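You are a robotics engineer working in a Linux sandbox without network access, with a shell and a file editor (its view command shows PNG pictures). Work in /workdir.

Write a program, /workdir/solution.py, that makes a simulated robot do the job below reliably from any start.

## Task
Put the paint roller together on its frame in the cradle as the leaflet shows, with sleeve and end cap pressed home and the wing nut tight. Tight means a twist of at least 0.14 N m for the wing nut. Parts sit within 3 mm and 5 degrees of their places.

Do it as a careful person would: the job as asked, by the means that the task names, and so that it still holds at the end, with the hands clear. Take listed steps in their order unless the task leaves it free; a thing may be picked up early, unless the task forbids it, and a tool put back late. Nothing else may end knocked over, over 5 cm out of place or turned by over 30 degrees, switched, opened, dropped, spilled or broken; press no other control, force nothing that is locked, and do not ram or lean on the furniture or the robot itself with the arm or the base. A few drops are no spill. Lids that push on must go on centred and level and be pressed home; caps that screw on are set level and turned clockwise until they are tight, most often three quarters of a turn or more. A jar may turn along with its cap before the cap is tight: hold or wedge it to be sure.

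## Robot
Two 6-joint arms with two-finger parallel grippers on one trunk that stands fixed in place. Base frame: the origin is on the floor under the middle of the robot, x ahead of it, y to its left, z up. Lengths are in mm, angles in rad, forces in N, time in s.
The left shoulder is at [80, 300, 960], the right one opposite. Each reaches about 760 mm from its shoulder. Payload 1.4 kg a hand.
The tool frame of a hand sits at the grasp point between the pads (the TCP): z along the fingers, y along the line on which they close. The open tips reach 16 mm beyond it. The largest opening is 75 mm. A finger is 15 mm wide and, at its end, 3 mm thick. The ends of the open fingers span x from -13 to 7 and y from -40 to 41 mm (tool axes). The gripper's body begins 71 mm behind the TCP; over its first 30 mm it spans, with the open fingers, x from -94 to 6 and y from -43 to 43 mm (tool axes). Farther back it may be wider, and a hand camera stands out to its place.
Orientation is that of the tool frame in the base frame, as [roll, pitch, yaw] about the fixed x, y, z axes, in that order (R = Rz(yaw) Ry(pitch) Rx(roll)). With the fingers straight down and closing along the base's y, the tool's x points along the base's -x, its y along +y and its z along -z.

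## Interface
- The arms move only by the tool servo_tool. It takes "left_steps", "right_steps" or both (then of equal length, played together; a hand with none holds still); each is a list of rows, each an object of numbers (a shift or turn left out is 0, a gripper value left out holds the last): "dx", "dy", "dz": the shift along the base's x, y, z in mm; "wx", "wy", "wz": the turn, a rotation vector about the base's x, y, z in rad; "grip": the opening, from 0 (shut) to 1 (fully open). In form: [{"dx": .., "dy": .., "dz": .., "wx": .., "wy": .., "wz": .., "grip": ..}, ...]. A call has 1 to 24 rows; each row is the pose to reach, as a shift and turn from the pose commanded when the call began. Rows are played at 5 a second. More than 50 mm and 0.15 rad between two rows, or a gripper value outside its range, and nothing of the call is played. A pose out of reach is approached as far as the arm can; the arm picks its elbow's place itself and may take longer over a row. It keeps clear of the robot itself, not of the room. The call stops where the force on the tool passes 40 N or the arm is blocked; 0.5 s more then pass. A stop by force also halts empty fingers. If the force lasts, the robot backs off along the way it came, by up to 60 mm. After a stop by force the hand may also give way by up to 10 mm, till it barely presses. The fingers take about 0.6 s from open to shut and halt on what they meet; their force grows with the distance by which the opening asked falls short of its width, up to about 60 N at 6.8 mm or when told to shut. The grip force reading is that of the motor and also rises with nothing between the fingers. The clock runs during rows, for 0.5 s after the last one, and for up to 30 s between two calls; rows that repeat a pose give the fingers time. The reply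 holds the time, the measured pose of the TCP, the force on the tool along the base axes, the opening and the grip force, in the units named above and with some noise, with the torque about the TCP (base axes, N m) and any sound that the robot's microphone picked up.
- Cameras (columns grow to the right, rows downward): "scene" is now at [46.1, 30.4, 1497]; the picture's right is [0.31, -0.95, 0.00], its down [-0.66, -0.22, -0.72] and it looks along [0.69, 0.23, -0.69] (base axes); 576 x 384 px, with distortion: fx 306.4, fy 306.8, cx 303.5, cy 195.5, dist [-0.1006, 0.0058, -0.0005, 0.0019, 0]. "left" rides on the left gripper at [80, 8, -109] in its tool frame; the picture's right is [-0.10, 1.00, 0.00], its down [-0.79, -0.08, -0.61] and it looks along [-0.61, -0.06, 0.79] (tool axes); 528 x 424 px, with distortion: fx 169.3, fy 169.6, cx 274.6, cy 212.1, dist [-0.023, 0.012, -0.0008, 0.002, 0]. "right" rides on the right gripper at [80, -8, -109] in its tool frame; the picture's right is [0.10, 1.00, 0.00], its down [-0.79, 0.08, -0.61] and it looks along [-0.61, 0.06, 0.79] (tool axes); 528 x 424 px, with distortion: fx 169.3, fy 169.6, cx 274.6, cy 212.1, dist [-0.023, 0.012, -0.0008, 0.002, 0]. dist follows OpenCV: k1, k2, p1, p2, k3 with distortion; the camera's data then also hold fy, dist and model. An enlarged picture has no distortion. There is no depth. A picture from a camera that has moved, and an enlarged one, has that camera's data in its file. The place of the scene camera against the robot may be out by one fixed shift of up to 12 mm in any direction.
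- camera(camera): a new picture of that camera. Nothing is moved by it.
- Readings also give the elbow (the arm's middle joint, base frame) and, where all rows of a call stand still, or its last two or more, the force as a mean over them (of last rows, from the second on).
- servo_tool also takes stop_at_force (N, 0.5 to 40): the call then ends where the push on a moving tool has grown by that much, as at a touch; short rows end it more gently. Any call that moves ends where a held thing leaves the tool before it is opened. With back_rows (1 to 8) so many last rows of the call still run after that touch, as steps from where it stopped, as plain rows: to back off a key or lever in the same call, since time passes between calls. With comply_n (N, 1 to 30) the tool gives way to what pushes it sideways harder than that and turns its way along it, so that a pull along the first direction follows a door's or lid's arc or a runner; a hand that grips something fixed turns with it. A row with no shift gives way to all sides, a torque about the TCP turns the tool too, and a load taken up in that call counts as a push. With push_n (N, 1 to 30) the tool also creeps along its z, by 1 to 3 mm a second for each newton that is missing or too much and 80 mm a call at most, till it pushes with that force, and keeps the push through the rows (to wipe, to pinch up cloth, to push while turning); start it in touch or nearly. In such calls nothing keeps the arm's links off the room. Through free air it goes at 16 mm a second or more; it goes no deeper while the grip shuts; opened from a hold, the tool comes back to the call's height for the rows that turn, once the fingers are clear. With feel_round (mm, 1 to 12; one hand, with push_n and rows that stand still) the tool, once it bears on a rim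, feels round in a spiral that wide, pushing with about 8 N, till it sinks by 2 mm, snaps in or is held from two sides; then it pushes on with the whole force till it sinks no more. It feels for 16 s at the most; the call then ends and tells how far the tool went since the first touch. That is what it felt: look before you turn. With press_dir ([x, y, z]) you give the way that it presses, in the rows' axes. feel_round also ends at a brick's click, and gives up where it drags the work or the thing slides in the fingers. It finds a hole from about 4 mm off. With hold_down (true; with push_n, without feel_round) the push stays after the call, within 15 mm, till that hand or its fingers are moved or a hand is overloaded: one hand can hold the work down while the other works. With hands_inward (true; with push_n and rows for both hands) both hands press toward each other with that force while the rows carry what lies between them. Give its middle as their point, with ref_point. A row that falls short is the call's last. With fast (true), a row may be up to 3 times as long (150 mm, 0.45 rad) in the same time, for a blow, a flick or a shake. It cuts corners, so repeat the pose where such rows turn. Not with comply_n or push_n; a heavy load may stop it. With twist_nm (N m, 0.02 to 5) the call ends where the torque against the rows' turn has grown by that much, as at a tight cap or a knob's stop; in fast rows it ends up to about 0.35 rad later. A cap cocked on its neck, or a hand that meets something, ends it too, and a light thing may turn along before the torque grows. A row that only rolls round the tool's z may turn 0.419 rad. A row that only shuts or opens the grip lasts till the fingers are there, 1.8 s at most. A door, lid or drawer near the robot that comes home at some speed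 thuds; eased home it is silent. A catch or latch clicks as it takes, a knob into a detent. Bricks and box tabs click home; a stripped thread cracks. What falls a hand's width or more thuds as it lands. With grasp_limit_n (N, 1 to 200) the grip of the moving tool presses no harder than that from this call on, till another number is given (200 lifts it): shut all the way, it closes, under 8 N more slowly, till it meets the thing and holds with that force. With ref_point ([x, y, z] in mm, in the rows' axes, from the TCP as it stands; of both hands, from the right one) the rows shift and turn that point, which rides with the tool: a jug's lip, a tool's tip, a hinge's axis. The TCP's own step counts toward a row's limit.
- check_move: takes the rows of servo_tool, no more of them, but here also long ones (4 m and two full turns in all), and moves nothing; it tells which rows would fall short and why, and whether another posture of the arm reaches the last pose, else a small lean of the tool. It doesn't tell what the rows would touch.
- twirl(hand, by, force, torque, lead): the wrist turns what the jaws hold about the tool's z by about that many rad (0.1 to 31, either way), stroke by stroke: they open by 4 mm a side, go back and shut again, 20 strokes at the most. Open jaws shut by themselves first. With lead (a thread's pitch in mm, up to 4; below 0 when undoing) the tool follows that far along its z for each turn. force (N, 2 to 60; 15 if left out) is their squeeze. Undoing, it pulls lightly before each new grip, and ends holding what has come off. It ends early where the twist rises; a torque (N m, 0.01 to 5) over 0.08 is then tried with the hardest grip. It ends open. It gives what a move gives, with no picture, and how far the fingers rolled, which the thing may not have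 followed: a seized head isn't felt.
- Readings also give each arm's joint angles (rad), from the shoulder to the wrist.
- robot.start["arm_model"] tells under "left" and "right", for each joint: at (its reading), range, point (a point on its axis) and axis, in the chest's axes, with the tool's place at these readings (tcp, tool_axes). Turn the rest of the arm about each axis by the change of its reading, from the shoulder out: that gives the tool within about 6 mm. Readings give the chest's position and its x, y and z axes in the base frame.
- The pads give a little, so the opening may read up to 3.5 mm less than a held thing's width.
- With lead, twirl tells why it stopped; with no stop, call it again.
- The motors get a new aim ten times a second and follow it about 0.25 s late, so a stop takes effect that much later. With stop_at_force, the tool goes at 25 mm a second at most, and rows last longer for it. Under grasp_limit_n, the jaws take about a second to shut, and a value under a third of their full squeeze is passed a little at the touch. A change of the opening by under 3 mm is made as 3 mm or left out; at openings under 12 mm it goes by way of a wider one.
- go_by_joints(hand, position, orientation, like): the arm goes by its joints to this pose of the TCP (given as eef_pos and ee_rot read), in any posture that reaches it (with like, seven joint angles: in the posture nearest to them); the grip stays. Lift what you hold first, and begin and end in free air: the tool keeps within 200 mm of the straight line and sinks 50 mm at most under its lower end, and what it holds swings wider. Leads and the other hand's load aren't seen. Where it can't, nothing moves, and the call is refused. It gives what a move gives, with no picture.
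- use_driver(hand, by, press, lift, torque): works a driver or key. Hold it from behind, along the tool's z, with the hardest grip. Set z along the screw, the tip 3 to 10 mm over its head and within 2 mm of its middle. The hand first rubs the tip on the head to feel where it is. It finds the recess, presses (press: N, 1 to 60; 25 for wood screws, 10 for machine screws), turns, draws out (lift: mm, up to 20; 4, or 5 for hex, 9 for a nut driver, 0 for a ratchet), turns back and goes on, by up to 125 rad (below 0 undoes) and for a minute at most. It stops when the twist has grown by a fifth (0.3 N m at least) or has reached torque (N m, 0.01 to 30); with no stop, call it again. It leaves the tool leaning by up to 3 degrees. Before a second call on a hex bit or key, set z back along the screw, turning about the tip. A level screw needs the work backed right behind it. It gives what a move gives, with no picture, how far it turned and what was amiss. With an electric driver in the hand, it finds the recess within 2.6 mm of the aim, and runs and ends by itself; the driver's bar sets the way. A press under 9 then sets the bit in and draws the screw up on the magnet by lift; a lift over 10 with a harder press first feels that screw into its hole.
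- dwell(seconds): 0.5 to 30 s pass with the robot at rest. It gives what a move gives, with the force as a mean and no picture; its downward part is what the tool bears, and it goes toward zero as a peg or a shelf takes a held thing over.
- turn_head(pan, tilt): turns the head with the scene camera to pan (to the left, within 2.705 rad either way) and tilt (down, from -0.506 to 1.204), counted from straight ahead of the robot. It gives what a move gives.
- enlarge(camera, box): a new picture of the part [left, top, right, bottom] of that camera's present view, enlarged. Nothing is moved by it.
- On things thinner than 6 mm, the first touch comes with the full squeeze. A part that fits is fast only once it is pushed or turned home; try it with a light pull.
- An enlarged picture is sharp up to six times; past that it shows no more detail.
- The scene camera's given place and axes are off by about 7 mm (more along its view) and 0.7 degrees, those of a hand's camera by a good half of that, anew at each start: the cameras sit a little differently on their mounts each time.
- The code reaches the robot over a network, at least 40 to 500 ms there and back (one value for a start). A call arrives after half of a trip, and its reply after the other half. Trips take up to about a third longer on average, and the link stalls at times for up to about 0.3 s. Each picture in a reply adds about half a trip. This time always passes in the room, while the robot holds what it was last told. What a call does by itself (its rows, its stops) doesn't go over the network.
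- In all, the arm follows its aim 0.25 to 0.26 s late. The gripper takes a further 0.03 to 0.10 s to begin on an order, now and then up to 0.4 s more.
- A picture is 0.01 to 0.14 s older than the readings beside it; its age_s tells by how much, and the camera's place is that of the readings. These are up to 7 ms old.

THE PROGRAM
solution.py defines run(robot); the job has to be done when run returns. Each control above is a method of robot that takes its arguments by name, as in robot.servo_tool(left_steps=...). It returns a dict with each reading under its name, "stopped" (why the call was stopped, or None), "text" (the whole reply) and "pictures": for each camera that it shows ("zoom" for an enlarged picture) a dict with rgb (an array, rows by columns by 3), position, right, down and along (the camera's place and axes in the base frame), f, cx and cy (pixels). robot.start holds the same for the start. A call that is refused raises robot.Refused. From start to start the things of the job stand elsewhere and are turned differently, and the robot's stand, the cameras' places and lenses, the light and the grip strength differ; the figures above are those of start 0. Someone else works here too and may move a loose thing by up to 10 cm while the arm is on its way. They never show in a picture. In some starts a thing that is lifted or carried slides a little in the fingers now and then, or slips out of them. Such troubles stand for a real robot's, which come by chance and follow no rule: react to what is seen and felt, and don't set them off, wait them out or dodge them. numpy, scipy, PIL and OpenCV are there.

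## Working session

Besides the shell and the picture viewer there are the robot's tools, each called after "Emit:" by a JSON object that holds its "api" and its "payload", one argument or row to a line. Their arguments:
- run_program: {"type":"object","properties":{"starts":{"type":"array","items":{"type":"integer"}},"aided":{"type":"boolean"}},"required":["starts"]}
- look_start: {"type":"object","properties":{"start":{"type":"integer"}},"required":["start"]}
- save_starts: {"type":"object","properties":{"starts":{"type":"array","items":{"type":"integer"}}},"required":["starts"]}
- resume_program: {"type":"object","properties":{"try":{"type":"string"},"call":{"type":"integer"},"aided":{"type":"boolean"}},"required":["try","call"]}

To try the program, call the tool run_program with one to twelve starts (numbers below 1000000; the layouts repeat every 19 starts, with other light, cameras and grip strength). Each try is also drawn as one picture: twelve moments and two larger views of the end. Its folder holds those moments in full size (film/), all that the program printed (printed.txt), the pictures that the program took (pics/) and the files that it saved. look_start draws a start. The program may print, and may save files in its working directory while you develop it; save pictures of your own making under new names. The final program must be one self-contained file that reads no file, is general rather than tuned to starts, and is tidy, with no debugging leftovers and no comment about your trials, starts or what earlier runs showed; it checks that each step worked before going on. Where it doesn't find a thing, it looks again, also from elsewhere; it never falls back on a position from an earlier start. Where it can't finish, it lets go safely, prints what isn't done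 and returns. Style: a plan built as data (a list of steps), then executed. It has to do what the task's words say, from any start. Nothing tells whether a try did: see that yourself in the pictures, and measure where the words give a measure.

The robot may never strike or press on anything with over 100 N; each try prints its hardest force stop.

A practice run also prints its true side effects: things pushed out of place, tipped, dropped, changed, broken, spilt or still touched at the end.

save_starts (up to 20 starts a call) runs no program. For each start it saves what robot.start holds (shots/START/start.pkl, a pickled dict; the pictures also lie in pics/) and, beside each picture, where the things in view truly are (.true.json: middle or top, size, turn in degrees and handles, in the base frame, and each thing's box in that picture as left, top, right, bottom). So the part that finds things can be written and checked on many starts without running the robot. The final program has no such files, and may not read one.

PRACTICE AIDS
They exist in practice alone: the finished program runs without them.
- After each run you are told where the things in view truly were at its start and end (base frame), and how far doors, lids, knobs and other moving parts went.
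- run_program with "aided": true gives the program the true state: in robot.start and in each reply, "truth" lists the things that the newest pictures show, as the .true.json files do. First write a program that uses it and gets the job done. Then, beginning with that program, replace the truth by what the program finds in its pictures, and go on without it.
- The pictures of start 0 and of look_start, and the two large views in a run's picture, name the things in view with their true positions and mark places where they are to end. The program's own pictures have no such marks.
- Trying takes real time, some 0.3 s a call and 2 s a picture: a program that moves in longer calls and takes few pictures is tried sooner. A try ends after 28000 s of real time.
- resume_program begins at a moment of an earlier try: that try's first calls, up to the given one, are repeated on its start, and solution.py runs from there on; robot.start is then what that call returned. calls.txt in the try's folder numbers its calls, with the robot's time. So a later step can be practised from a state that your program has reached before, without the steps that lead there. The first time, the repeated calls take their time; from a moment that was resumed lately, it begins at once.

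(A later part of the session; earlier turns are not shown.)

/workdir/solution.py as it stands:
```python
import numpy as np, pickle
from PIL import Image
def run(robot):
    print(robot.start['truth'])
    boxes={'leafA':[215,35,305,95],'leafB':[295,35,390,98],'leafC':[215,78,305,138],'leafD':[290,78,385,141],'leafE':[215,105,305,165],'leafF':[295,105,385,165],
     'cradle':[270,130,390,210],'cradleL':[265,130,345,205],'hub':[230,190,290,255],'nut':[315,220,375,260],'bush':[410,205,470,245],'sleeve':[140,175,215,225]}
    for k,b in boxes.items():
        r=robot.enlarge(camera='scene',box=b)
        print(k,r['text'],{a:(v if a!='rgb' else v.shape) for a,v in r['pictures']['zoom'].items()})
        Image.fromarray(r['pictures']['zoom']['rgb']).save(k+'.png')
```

```bash
cd /workdir; ls runs/003_start2 runs/003_start2/*/; cat runs/003_start2/calls.txt; cat > montage.py <<'EOF'
import sys
from PIL import Image, ImageDraw
def montage(files,out,cols=3,scale=1.0,label=True):
    ims=[Image.open(f).convert('RGB') for f in files]
    w=int(max(i.width for i in ims)*scale);h=int(max(i.height for i in ims)*scale)
    W=Image.new('RGB',(w*cols,h*((len(ims)+cols-1)//cols)))
    for k,im in enumerate(ims):
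        if scale!=1: im=im.resize((int(im.width*scale),int(im.height*scale)),Image.LANCZOS)
        if label: ImageDraw.Draw(im).text((3,3),'/'.join(files[k].split('/')[-3:]),fill=(255,0,255))
        W.paste(im,((k%cols)*w,(k//cols)*h))
    W.save(out)
if __name__=='__main__':
    montage(sys.argv[4:],sys.argv[1],int(sys.argv[2]),float(sys.argv[3]))
EOF
R=runs/003_start2; python3 montage.py v/m1.png 2 1.4 $R/leaf[A-F].png;  python3 montage.py v/m2.png 3 1 $R/{cradle,cradleL,hub,nut,bush,sleeve}.png
```

```text
runs/003_start2:
bush.png
calls.txt
cradle.png
cradleL.png
film
film.png
hub.png
leafA.png
leafB.png
leafC.png
leafD.png
leafE.png
leafF.png
nut.png
pics
printed.txt
sleeve.png
solution.py

runs/003_start2/film/:
00_0s.png
01_0s.png
02_0s.png
03_0s.png
04_0s.png
05_0s.png
06_4s.png
07_4s.png
08_4s.png
09_4s.png
10_4s.png
11_4s.png

runs/003_start2/pics/:
000_left.json
000_left.png
000_right.json
000_right.png
000_scene.json
000_scene.png
001_zoom.json
001_zoom.png
002_zoom.json
002_zoom.png
003_zoom.json
003_zoom.png
004_zoom.json
004_zoom.png
005_zoom.json
005_zoom.png
006_zoom.json
006_zoom.png
007_zoom.json
007_zoom.png
008_zoom.json
008_zoom.png
009_zoom.json
009_zoom.png
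010_zoom.json
010_zoom.png
011_zoom.json
011_zoom.png
012_zoom.json
012_zoom.png
1 0.1 s enlarge
2 0.5 s enlarge
3 0.8 s enlarge
4 1.2 s enlarge
5 1.5 s enlarge
6 1.9 s enlarge
7 2.2 s enlarge
8 2.6 s enlarge
9 2.9 s enlarge
10 3.3 s enlarge
11 3.7 s enlarge
12 4.0 s enlarge
```

View /workdir/v/m1.png

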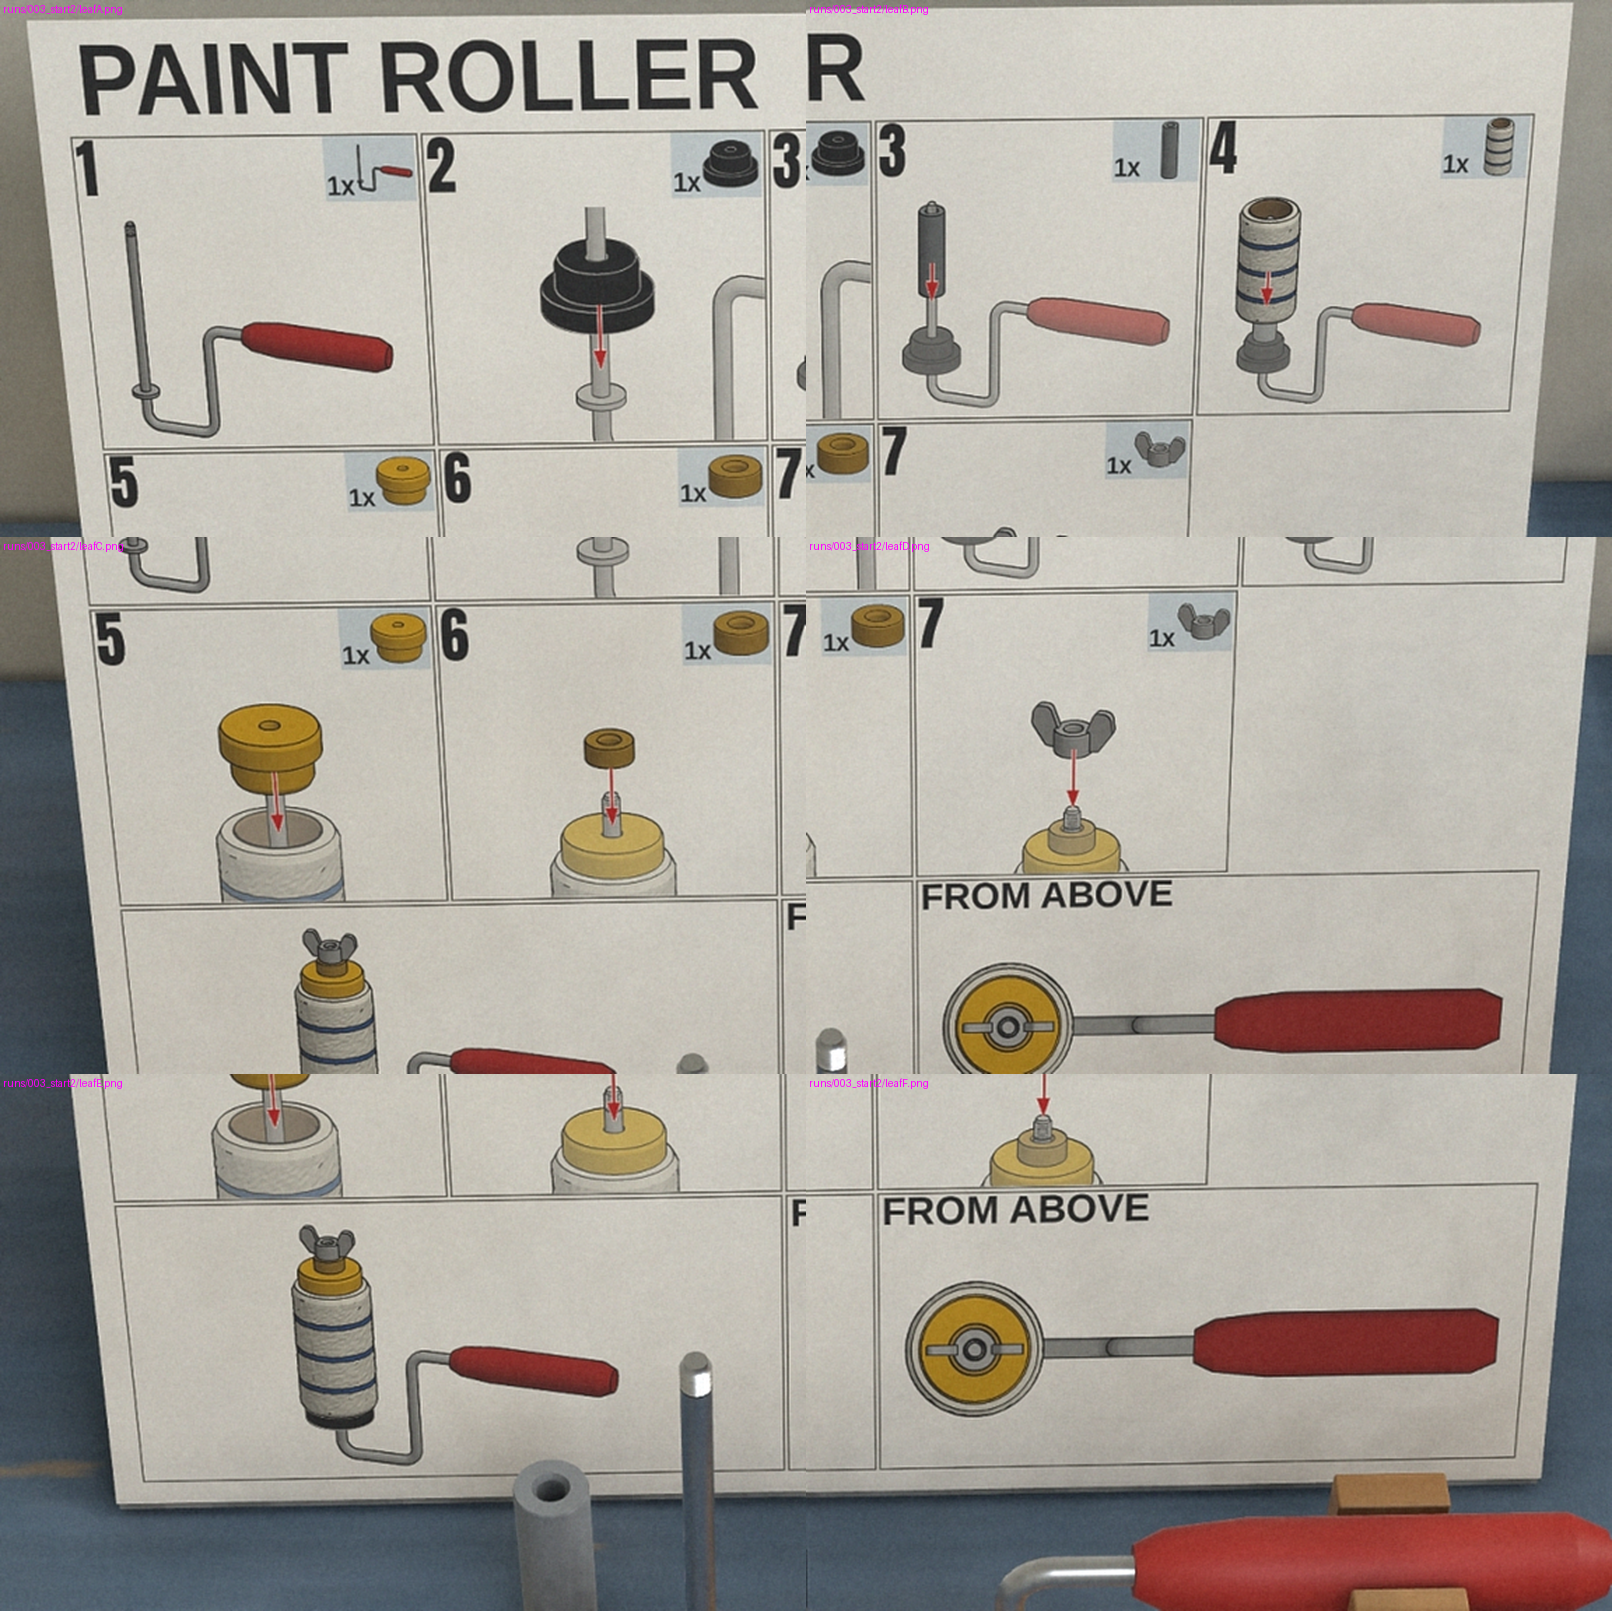

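View /workdir/v/m2.png

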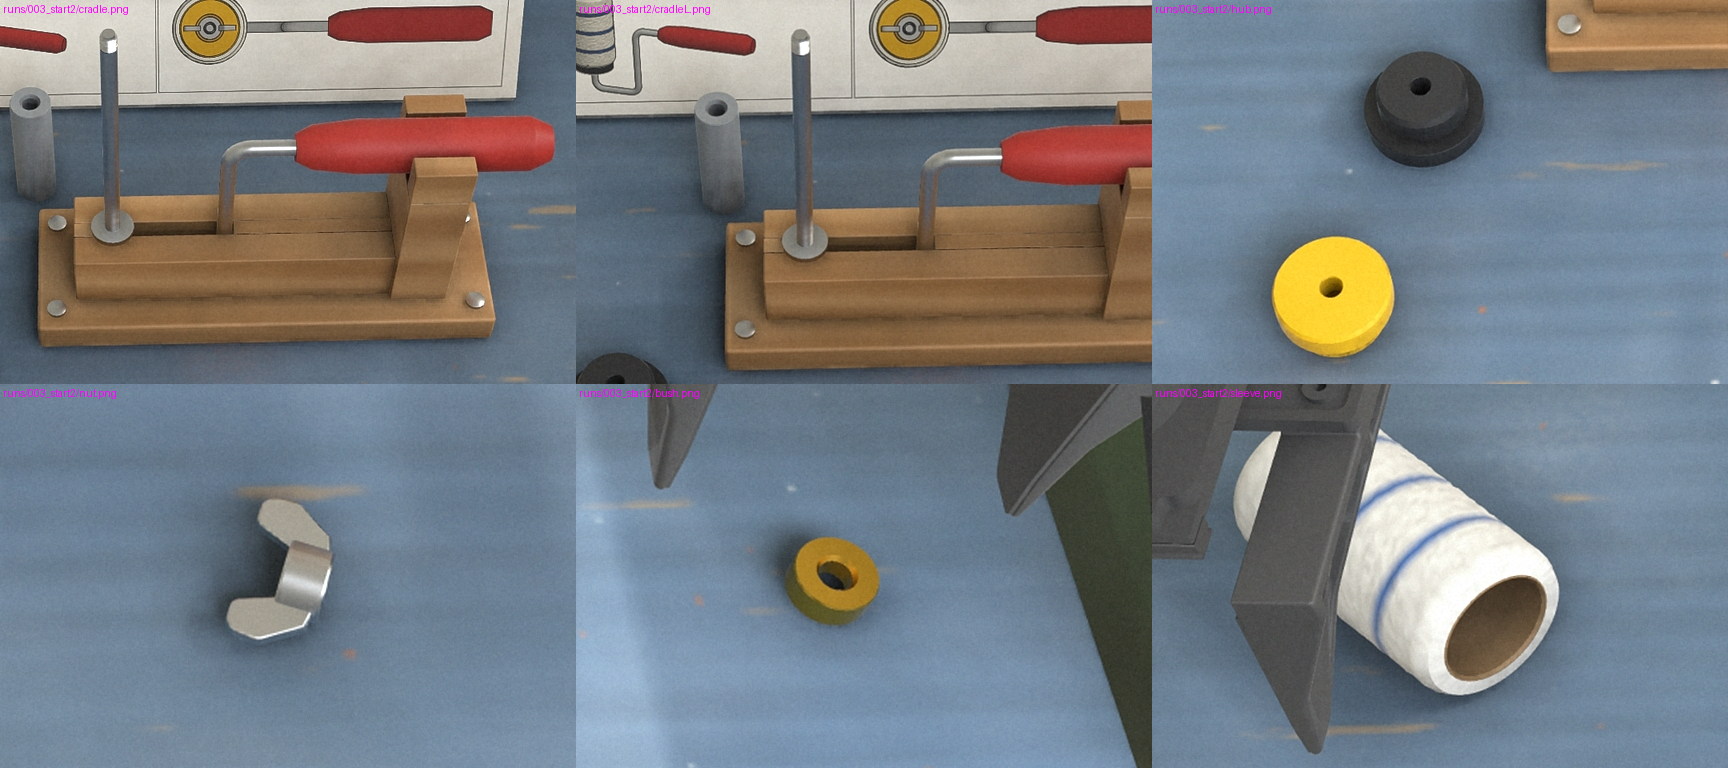

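View /workdir/runs/003_start2/film.png

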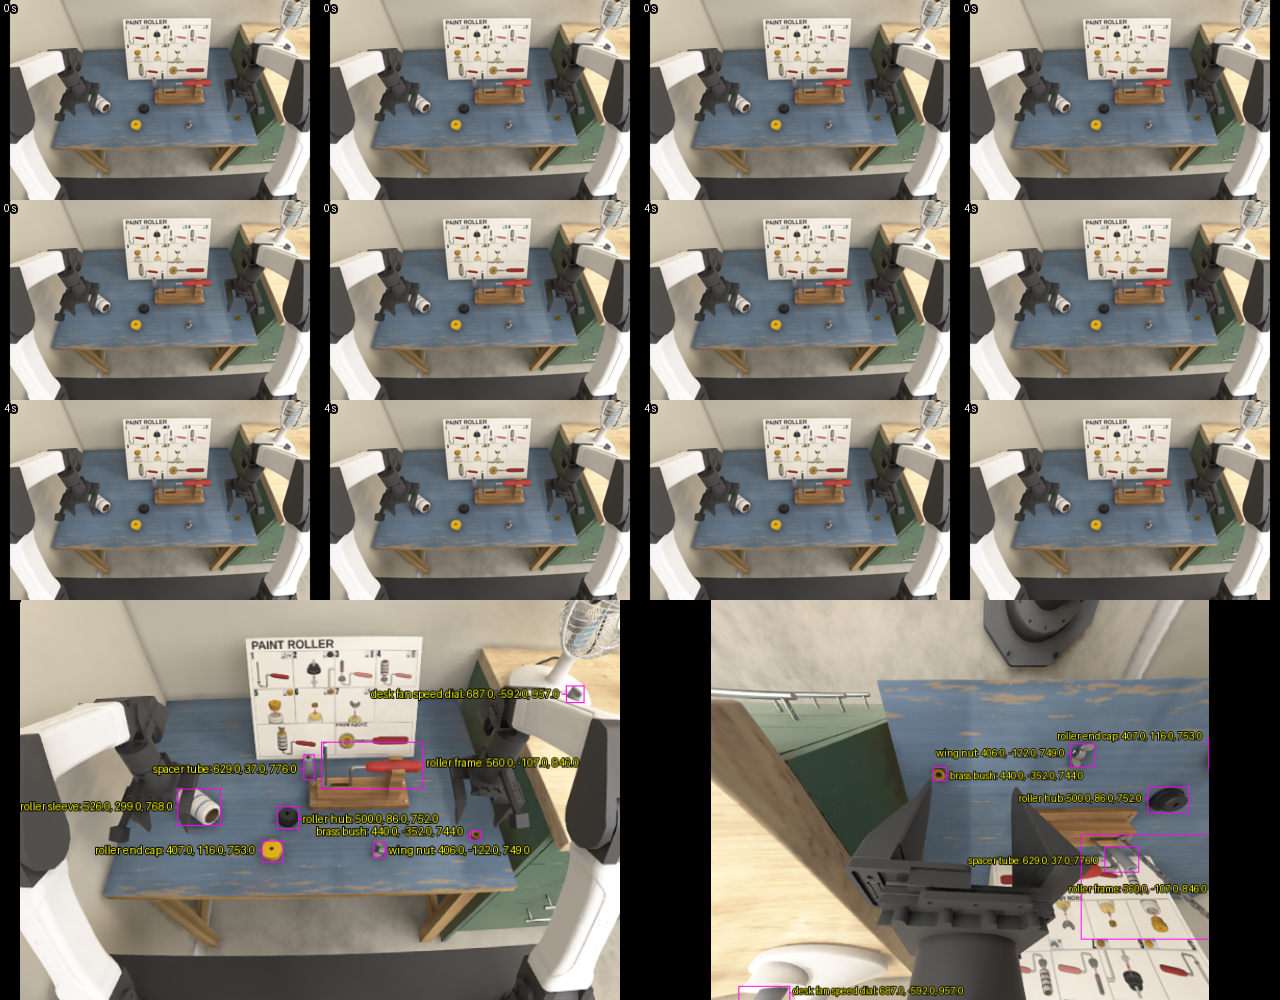

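```bash
cd /workdir; cat > kin.py <<'EOF'
import numpy as np, pickle
from scipy.spatial.transform import Rotation as Rot
def rotv(v):
    v=np.asarray(v,float); t=np.linalg.norm(v)
    if t<1e-12: return np.eye(3)
    k=v/t; K=np.array([[0,-k[2],k[1]],[k[2],0,-k[0]],[-k[1],k[0],0]])
    return np.eye(3)+np.sin(t)*K+(1-np.cos(t))*K@K
def logR(R): return Rot.from_matrix(R).as_rotvec()
def rpy(e): return Rot.from_euler('xyz',e).as_matrix()
J=[0,1,3,4,5,6]
class Arm:
    def __init__(s,start,hand):
        m=start['arm_model'][hand]
        c=np.array(start['chest position']);
        s.at=np.array(m['at'])[J]; s.rng=np.array(m['range'])[J]
        s.pt=np.array(m['point'])[J]+c; s.ax=np.array(m['axis'])[J]
        s.ax/=np.linalg.norm(s.ax,axis=1)[:,None]
        s.tcp=np.array(m['tcp'])+c; s.R=Rot.from_matrix(np.array(m['tool_axes']).T).as_matrix()
    def fk(s,q,full=False):
        R=np.eye(3);t=np.zeros(3);P=[];A=[]
        for i in range(6):
            p=R@s.pt[i]+t; a=R@s.ax[i]; P.append(p);A.append(a)
            Q=rotv(a*(q[i]-s.at[i])); R=Q@R; t=Q@(t-p)+p
        if full: return R@s.tcp+t,R@s.R,np.array(P),np.array(A)
        return R@s.tcp+t,R@s.R
    def jac(s,q):
        p,R,P,A=s.fk(q,True)
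        return np.vstack([np.cross(A,p-P).T,A.T])
    def ik(s,p,R,q0=None,it=60):
        q=(s.at if q0 is None else np.array(q0)).copy()
        for k in range(it):
            a,B,P,A=s.fk(q,True)
            e=np.r_[p-a,200*logR(R@B.T)]
            if np.linalg.norm(e)<.05: return q,True
            Jm=np.vstack([np.cross(A,a-P).T,200*A.T])
            d=np.linalg.solve(Jm.T@Jm+30*np.eye(6),Jm.T@e)
            d*=min(1,.4/np.abs(d).max())
            q=np.clip(q+d,s.rng[:,0],s.rng[:,1])
        return q,False
def toolR(az,tilt,roll=0):
    # az: heading of the lean, tilt from straight down, roll about tool z
    R0=np.array([[-1,0,0],[0,1,0],[0,0,-1.]])
    return rotv([0,0,az])@rotv([0,-tilt,0])@R0@rotv([0,0,roll])
EOF
cat > t1.py <<'EOF'
from kin import *
d=pickle.load(open('shots/0/start.pkl','rb'))
L=Arm(d,'left');Rr=Arm(d,'right')
for A in (L,Rr):
    p,R,P,X=A.fk(np.array([0,0,np.pi/2,0,np.pi/2,0]),True); print(np.round(p,1),np.round(R,3),np.round(P,1),np.round(X,3),sep='\n')
for tgt in [(510,93,945),(560,-7,945),(610,-57,945),(660,93,945),(660,93,800),(660,93,1050)]:
    print(tgt)
    p=np.array(tgt,float); az0=np.arctan2(p[1]-300,p[0]-60)
    for tilt in range(0,121,15):
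        row=''
        for daz in range(-120,121,10):
            q,ok=L.ik(p,toolR(az0+np.radians(daz),np.radians(tilt)),q0=[-az0,.5,1.5,.3,1.57,0])
            row+='#' if ok else '.'
        row+='   '
        for daz in range(-120,121,10):
            q,ok=L.ik(p,toolR(az0+np.radians(daz),np.radians(tilt),np.pi),q0=[-az0,.5,1.5,.3,1.57,2])
            if not ok: q,ok=L.ik(p,toolR(az0+np.radians(daz),np.radians(tilt),np.pi),q0=[-az0,.5,1.5,.3,1.57,-2])
            row+='#' if ok else '.'
        print('%4d'%tilt,row)
EOF
python3 t1.py
```

```text
[ 565.3  300.2 1239.9]
[[ 0. -0.  1.]
 [ 0.  1.  0.]
 [-1.  0.  0.]]
[[  60.   300.2  919. ]
 [  80.   300.2  959.9]
 [  80.   300.2 1223.9]
 [ 325.   300.1 1283.9]
 [ 399.   300.2 1323.4]
 [ 434.3  300.2 1283.8]]
[[ 0.  0. -1.]
 [-0.  1.  0.]
 [-0.  1.  0.]
 [-0.  1.  0.]
 [-0. -0.  1.]
 [-1. -0. -0.]]
[ 565.3 -299.7 1239.9]
[[ 0. -0.  1.]
 [ 0.  1.  0.]
 [-1.  0.  0.]]
[[  60.  -299.8  919. ]
 [  80.  -299.7  959.9]
 [  80.  -299.8 1223.9]
 [ 325.  -299.7 1283.8]
 [ 399.  -299.8 1323.3]
 [ 434.3 -299.8 1283.8]]
[[ 0.  0.  1.]
 [-0.  1.  0.]
 [-0.  1. -0.]
 [-0.  1. -0.]
 [ 0.  0. -1.]
 [ 1.  0.  0.]]
(510, 93, 945)
   0 .........................   .........................
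  15 ........#########........   .....##...........##.....
  30 .....###############.....   ....###...........###....
  45 .....###############.....   ....###...........###....
  60 .....###############.....   .....##...........##.....
  75 .....###############.....   .....#.............#.....
  90 ......#############......   .........................
 105 .........................   .........................
 120 .........................   .........................
(560, -7, 945)
   0 .........................   .........................
  15 .........................   .........................
  30 .........................   .........................
  45 ........#########........   ......#...........#......
  60 ......#############......   ......#...........#......
  75 ......#############......   .........................
  90 .....###############.....   .........................
 105 .........#######.........   .........................
 120 .........................   .........................
(610, -57, 945)
   0 .........................   .........................
  15 .........................   .........................
  30 .........................   .........................
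  45 .........................   .........................
  60 ........#########........   .........................
  75 .......###########.......   .........................
  90 ......#############......   .........................
 105 .......###########.......   .........................
 120 .......#.........#.......   .........................
(660, 93, 945)
   0 .........................   .........................
  15 .........................   .........................
  30 .........................   .........................
  45 ...........###...........   .........................
  60 ........#########........   .........................
  75 ......#############......   .........................
  90 .....###############.....   .........................
 105 ......#############......   .........................
 120 .........................   .........................
(660, 93, 800)
   0 .........................   .........................
  15 .........................   .........................
  30 .........................   .........................
  45 ........#########........   .........................
  60 .......###########.......   .........................
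  75 ......#############......   .........................
  90 ......#############......   .........................
 105 .......##.......##.......   .........................
 120 .........................   .........................
(660, 93, 1050)
   0 .........................   .........................
  15 .........................   .........................
  30 .........................   .........................
  45 .........................   .........................
  60 ..........#####..........   .........................
  75 .......###########.......   .........................
  90 ......#############......   .........................
 105 ......#############......   .........................
 120 .........#######.........   .........................
```

```bash
cd /workdir; cat > base_exp.py <<'EOF'
import numpy as np, pickle, time
from PIL import Image
from scipy.spatial.transform import Rotation as Rot
def rotv(v): return Rot.from_rotvec(np.asarray(v,float)).as_matrix()
def logR(R): return Rot.from_matrix(R).as_rotvec()
def rpy(e): return Rot.from_euler('xyz',e).as_matrix()
def toolR(az,tilt,roll=0):
    R0=np.array([[-1,0,0],[0,1,0],[0,0,-1.]])
    return rotv([0,0,np.radians(az)])@rotv([0,-np.radians(tilt),0])@R0@rotv([0,0,np.radians(roll)])
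np.set_printoptions(precision=2,suppress=True,linewidth=160)
class Bot:
    def __init__(s,robot):
        s.r=robot; s.last=dict(robot.start); s.log=[]; s.n=0
        s.cmd={h:s.pose(h) for h in ('left','right')}
    def pose(s,h): return np.array(s.last[h+'_eef_pos'],float),rpy(s.last[h+'_ee_rot'])
    def call(s,name,tag='',**k):
        r=getattr(s.r,name)(**k); s.n+=1
        s.last.update({a:b for a,b in r.items()})
        e={a:b for a,b in r.items() if a!='pictures'}; e.update(name=name,tag=tag,n=s.n,cmd={h:(v[0].copy(),v[1].copy()) for h,v in s.cmd.items()},state={a:b for a,b in s.last.items() if a not in('pictures','text','arm_model','truth')})
        e['pictures']=r.get('pictures',{})
        s.log.append(e); return r
    def save(s): pickle.dump(s.log,open('log.pkl','wb'))
    def go(s,h,p,R,grip=None,step=40,astep=.13,hold=0,**k):
        while True:
            p0,R0=s.cmd[h]; d=np.array(p,float)-p0; w=logR(R@R0.T)
            n=int(max(1,np.ceil(np.linalg.norm(d)/step),np.ceil(np.linalg.norm(w)/astep)))
            m=min(n,24-hold); rows=[]
            for i in list(range(1,m+1))+[m]*hold:
                f=i/n; row=dict(zip(('dx','dy','dz','wx','wy','wz'),map(float,np.r_[d*f,w*f])))
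                if grip is not None: row['grip']=grip
                rows.append(row)
            s.cmd[h]=(p0+d*m/n,rotv(w*m/n)@R0)
            r=s.call('servo_tool',**{h+'_steps':rows},**k)
            if r['stopped']: print('STOP',r['stopped']); s.cmd[h]=s.pose(h); return r
            if m==n: return r
    def err(s,h):
        p,R=s.pose(h); return p-s.cmd[h][0],np.degrees(logR(R@s.cmd[h][1].T))
def project(pic,P):
    d=np.asarray(P,float)-pic['position']; x=d@pic['right']/(d@pic['along']); y=d@pic['down']/(d@pic['along'])
    if 'dist' in pic:
        k1,k2,p1,p2,k3=pic['dist']; r2=x*x+y*y; g=1+k1*r2+k2*r2*r2+k3*r2**3
        x,y=x*g+2*p1*x*y+p2*(r2+2*x*x),y*g+p1*(r2+2*y*y)+2*p2*x*y
    return np.stack([pic['f']*x+pic['cx'],pic.get('fy',pic['f'])*y+pic['cy']],-1)
EOF
cat > e1.py <<'EOF'
def run(robot):
    b=Bot(robot)
    r=b.go('left',[400,300,1000],toolR(0,0)); print(r['text'],list(r.keys()),list(r['pictures'].keys()),b.err('left'))
    r=b.call('dwell',seconds=1); print(r['text'],b.err('left'))
    r=b.call('check_move',left_steps=[{'dx':300}]); print(r['text'],list(r.keys()))
    r=b.call('camera',camera='scene'); print(r['text'],list(r.keys()))
    sc=r['pictures']['scene']
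    b.go('right',[350,-330,1000],toolR(0,0))
    for i,(p,az,tilt,roll,g) in enumerate([([420,30,1020],-60,50,0,1),([420,30,1020],-60,50,60,1),([420,30,1020],-60,50,-60,1),([420,30,1020],-60,50,-110,1),([420,30,1020],-60,50,110,1),
          ([420,30,1020],-60,50,0,0),([420,30,1020],-60,50,-80,0),([420,30,1020],-60,50,100,0),([420,30,1020],-60,80,0,0.3),([420,30,1020],-60,20,0,0.3)]):
        r=b.go('left',p,toolR(az,tilt,roll),grip=g,hold=3); print(i,b.err('left'),r['left_force'],r['left_width'],r['left_joint angles'],r['clock'])
        P,R=b.pose('left'); c=project(sc,P+R@[-10,0,-70])
        b.call('enlarge',tag='g%d'%i,camera='scene',box=[int(c[0]-105),int(c[1]-70),int(c[0]+105),int(c[1]+70)])
        b.call('camera',tag='h%d'%i,camera='left')
    b.save()
EOF
cat base_exp.py e1.py > solution.py
```

```text
(no output)
```

Emit:
{"api": "run_program", "payload": {
  "starts": [2],
  "aided": true
}}

```text
start 2: the program ran to its end; ended at 41 s after 36 calls; force stops 0; side effects: none; picture: runs/004_start2/film.png
truly, at the start (base frame, mm): roller hub middle [500.0, 86.0, 752.0], turned -103.0 degrees; spacer tube middle [629.0, 37.0, 776.0], turned 171.0 degrees; brass bush middle [440.0, -352.0, 744.0], turned -63.0 degrees; roller sleeve middle [526.0, 299.0, 768.0], turned -39.0 degrees; roller end cap middle [407.0, 116.0, 753.0], turned -95.0 degrees; wing nut middle [406.0, -122.0, 749.0], turned 159.0 degrees; roller frame middle [560.0, -107.0, 846.0], turned -90.0 degrees; desk fan speed dial middle [687.0, -592.0, 957.0], turned to 0.0 degrees (shut 0.0, open 120.0)
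truly, at the end (base frame, mm): roller hub middle [500.0, 86.0, 752.0], turned -103.0 degrees; spacer tube middle [629.0, 37.0, 776.0], turned 171.0 degrees; brass bush middle [440.0, -352.0, 744.0], turned -63.0 degrees; roller sleeve middle [526.0, 299.0, 768.0], turned -39.0 degrees; roller end cap middle [407.0, 116.0, 753.0], turned -95.0 degrees; wing nut middle [406.0, -122.0, 749.0], turned 159.0 degrees; roller frame middle [560.0, -107.0, 846.0], turned -90.0 degrees; paint stirring stick middle [448.0, -690.0, 912.0], turned -93.0 degrees; paint roller leaflet middle [781.0, -32.0, 873.0], turned -90.0 degrees; desk fan speed dial middle [687.0, -592.0, 957.0], turned to 0.0 degrees (shut 0.0, open 120.0)
truly, parts that move: desk fan speed dial turns from 0 (shut) to 120 (open) degrees: 0 at the start, 0 to 0 on the way, 0 at the end
-0.37]))
clock: 2.9
left_eef_pos: [400.8, 302.9, 993.4]
left_ee_rot: [3.134, -0.011, 3.136]
left_force: [-1.1, 0.2, -1.2]
left_mean force: [-1.0, 0.25, -1.1]
left_ft_torque: [0.04, -0.05, -0.02]
left_width: 74.9
left_finger_force: 0.0
left_joint angles: [-0.003, 0.463, 0.0, 1.201, 1.489, 1.578, -0.009]
left_elbow: [198.1, 300.1, 1195.9]
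right_eef_pos: [397.6, -300.6, 883.6]
right_ee_rot: [3.131, 0.004, -3.138]
right_force: [0.8, 0.0, 0.8]
right_mean force: [-0.06, 0.11, -0.2]
right_ft_torque: [-0.02, -0.04, 0.0]
right_width: 74.9
right_finger_force: 0.0
right_joint angles: [-0.005, 0.468, 0.0, 1.632, 1.038, 1.56, -0.01]
right_elbow: [199.0, -301.0, 1196.2]
chest position: [-0.0, 0.1, 960.0]
chest axes: [[1.0, 0.0, 0.0], [0.0, 1.0, 0.0], [0.0, 0.0, 1.0]]
head pan, tilt: [-0.03, 0.962] (array([ 0.8,  2.9, -6.6]), array([ 0.44,  0.63, -0.32]))
left hand would fall short: row 1 (row 1: joint 4 at its end (1 is at the shoulder); short by 281.0 mm and 0.0 rad; no clear posture reaches the last pose from here) ['stopped', 'text', 'left hand would fall short', 'truth', 'pictures']
taken ['stopped', 'text', 'taken', 'truth', 'pictures']
0 (array([1.5, 3.1, 1.1]), array([0.28, 0.71, 1.26])) [1.2, -0.5, 1.4] 74.9 [0.531, 0.14, 0.0, 1.698, 0.508, 1.196, -0.333] 8.1
1 (array([ 0.7,  0.2, -5.5]), array([0.42, 1.6 , 0.51])) [2.6, -0.6, 1.7] 74.9 [0.613, 0.042, 0.0, 1.892, 0.403, 1.243, -1.321] 11.5
2 (array([-0.8, -0.1,  8.4]), array([ 0.3 , -1.28, -0.23])) [-0.2, -0.3, 0.8] 74.9 [0.433, 0.164, 0.0, 1.71, 0.483, 1.121, 0.607] 16.6
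3 (array([ 1.6, -0.2, -7.3]), array([ 1.3 ,  0.66, -0.36])) [3.8, -1.3, 0.6] 74.9 [0.382, 0.155, 0.0, 1.871, 0.389, 1.086, 1.436] 19.6
4 (array([ 3.1,  1.8, -5.5]), array([ 40.72, -69.21, -69.26])) [2.8, -0.8, 1.1] 74.9 [0.386, 0.096, 0.0, 1.995, 0.325, 1.086, 2.035] 21.9
5 (array([ 3.3,  2.4, -5.9]), array([-53.96,  95.48,  94.21])) [1.6, -0.6, 0.8] 0.0 [0.384, 0.096, 0.0, 1.997, 0.325, 1.086, 2.044] 23.6
6 (array([ 3.4,  2.8, -5.9]), array([-23.29,  43.29,  41.9 ])) [3.3, -0.4, -0.7] 0.0 [0.382, 0.096, 0.0, 1.997, 0.325, 1.086, 2.044] 24.9
7 (array([ 2.1,  3.3, -5.1]), array([-24.75,  44.33,  42.82])) [2.7, -1.3, 1.6] 0.0 [0.579, 0.086, 0.0, 1.806, 0.449, 1.218, -0.906] 32.8
8 (array([-0.5,  1.4,  7.1]), array([-31.05,  54.99,  10.86])) [-1.3, 0.0, 1.5] 22.1 [0.337, 0.094, 0.0, 2.253, -0.538, 0.866, 0.963] 37.2
9 (array([0.9, 4.7, 5.2]), array([-11.52,  19.01,  61.67])) [-3.4, 2.8, -1.7] 22.1 [0.513, 0.592, 0.0, 0.899, 1.34, 1.4, 0.637] 40.7
```

```bash
cd /workdir; R=$(ls -d runs/* | tail -1); cat $R/printed.txt; ls $R/pics | head -80
```

```text
clock: 1.2
left_eef_pos: [410.7, 302.9, 991.8]
left_ee_rot: [3.133, 0.03, 3.135]
left_force: [0.3, 0.3, 0.0]
left_ft_torque: [-0.01, -0.08, -0.01]
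left_width: 74.9
left_finger_force: 0.0
left_joint angles: [-0.003, 0.463, 0.0, 1.201, 1.447, 1.578, -0.01]
left_elbow: [198.1, 300.1, 1195.9]
right_eef_pos: [397.6, -300.6, 883.6]
right_ee_rot: [3.131, 0.004, -3.138]
right_force: [-0.2, 0.5, 0.5]
right_ft_torque: [-0.04, 0.04, -0.02]
right_width: 74.9
right_finger_force: 0.1
right_joint angles: [-0.005, 0.468, 0.0, 1.632, 1.038, 1.56, -0.01]
right_elbow: [199.0, -301.0, 1196.2]
left joints allow a turn about the tool's z of: [2.094, -2.094]
chest position: [-0.0, 0.1, 960.0]
chest axes: [[1.0, 0.0, 0.0], [0.0, 1.0, 0.0], [0.0, 0.0, 1.0]]
head pan, tilt: [-0.03, 0.962] ['stopped', 'text', 'clock', 'left_eef_pos', 'left_ee_rot', 'left_force', 'left_ft_torque', 'left_width', 'left_finger_force', 'left_joint angles', 'left_elbow', 'right_eef_pos', 'right_ee_rot', 'right_force', 'right_ft_torque', 'right_width', 'right_finger_force', 'right_joint angles', 'right_elbow', "left joints allow a turn about the tool's z of", 'chest position', 'chest axes', 'head pan, tilt', 'truth', 'pictures'] [] (array([10.7,  2.9, -8.2]), array([ 0.49, -1.72, -0.37]))
clock: 2.9
left_eef_pos: [400.8, 302.9, 993.4]
left_ee_rot: [3.134, -0.011, 3.136]
left_force: [-1.1, 0.2, -1.2]
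left_mean force: [-1.0, 0.25, -1.1]
left_ft_torque: [0.04, -0.05, -0.02]
left_width: 74.9
left_finger_force: 0.0
left_joint angles: [-0.003, 0.463, 0.0, 1.201, 1.489, 1.578, -0.009]
left_elbow: [198.1, 300.1, 1195.9]
right_eef_pos: [397.6, -300.6, 883.6]
right_ee_rot: [3.131, 0.004, -3.138]
right_force: [0.8, 0.0, 0.8]
right_mean force: [-0.06, 0.11, -0.2]
right_ft_torque: [-0.02, -0.04, 0.0]
right_width: 74.9
right_finger_force: 0.0
right_joint angles: [-0.005, 0.468, 0.0, 1.632, 1.038, 1.56, -0.01]
right_elbow: [199.0, -301.0, 1196.2]
chest position: [-0.0, 0.1, 960.0]
chest axes: [[1.0, 0.0, 0.0], [0.0, 1.0, 0.0], [0.0, 0.0, 1.0]]
head pan, tilt: [-0.03, 0.962] (array([ 0.8,  2.9, -6.6]), array([ 0.44,  0.63, -0.32]))
left hand would fall short: row 1 (row 1: joint 4 at its end (1 is at the shoulder); short by 281.0 mm and 0.0 rad; no clear posture reaches the last pose from here) ['stopped', 'text', 'left hand would fall short', 'truth', 'pictures']
taken ['stopped', 'text', 'taken', 'truth', 'pictures']
0 (array([1.5, 3.1, 1.1]), array([0.28, 0.71, 1.26])) [1.2, -0.5, 1.4] 74.9 [0.531, 0.14, 0.0, 1.698, 0.508, 1.196, -0.333] 8.1
1 (array([ 0.7,  0.2, -5.5]), array([0.42, 1.6 , 0.51])) [2.6, -0.6, 1.7] 74.9 [0.613, 0.042, 0.0, 1.892, 0.403, 1.243, -1.321] 11.5
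2 (array([-0.8, -0.1,  8.4]), array([ 0.3 , -1.28, -0.23])) [-0.2, -0.3, 0.8] 74.9 [0.433, 0.164, 0.0, 1.71, 0.483, 1.121, 0.607] 16.6
3 (array([ 1.6, -0.2, -7.3]), array([ 1.3 ,  0.66, -0.36])) [3.8, -1.3, 0.6] 74.9 [0.382, 0.155, 0.0, 1.871, 0.389, 1.086, 1.436] 19.6
4 (array([ 3.1,  1.8, -5.5]), array([ 40.72, -69.21, -69.26])) [2.8, -0.8, 1.1] 74.9 [0.386, 0.096, 0.0, 1.995, 0.325, 1.086, 2.035] 21.9
5 (array([ 3.3,  2.4, -5.9]), array([-53.96,  95.48,  94.21])) [1.6, -0.6, 0.8] 0.0 [0.384, 0.096, 0.0, 1.997, 0.325, 1.086, 2.044] 23.6
6 (array([ 3.4,  2.8, -5.9]), array([-23.29,  43.29,  41.9 ])) [3.3, -0.4, -0.7] 0.0 [0.382, 0.096, 0.0, 1.997, 0.325, 1.086, 2.044] 24.9
7 (array([ 2.1,  3.3, -5.1]), array([-24.75,  44.33,  42.82])) [2.7, -1.3, 1.6] 0.0 [0.579, 0.086, 0.0, 1.806, 0.449, 1.218, -0.906] 32.8
8 (array([-0.5,  1.4,  7.1]), array([-31.05,  54.99,  10.86])) [-1.3, 0.0, 1.5] 22.1 [0.337, 0.094, 0.0, 2.253, -0.538, 0.866, 0.963] 37.2
9 (array([0.9, 4.7, 5.2]), array([-11.52,  19.01,  61.67])) [-3.4, 2.8, -1.7] 22.1 [0.513, 0.592, 0.0, 0.899, 1.34, 1.4, 0.637] 40.7
000_left.json
000_left.png
000_right.json
000_right.png
000_scene.json
000_scene.png
004_scene.json
004_scene.png
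007_zoom.json
007_zoom.png
009_left.json
009_left.png
011_zoom.json
011_zoom.png
012_left.json
012_left.png
015_zoom.json
015_zoom.png
016_left.json
016_left.png
018_zoom.json
018_zoom.png
019_left.json
019_left.png
022_zoom.json
022_zoom.png
023_left.json
023_left.png
025_zoom.json
025_zoom.png
026_left.json
026_left.png
028_zoom.json
028_zoom.png
029_left.json
029_left.png
033_zoom.json
033_zoom.png
034_left.json
034_left.png
037_zoom.json
037_zoom.png
038_left.json
038_left.png
040_zoom.json
040_zoom.png
041_left.json
041_left.png
```

```bash
cd /workdir; R=runs/004_start2; python3 montage.py v/m1.png 3 1 $R/pics/0{07,11,15,18,25,28,33,37,40}_zoom.png;  python3 montage.py v/m2.png 3 1 $R/pics/0{09,12,26,34,38,41}_left.png
```

```text
(no output)
```

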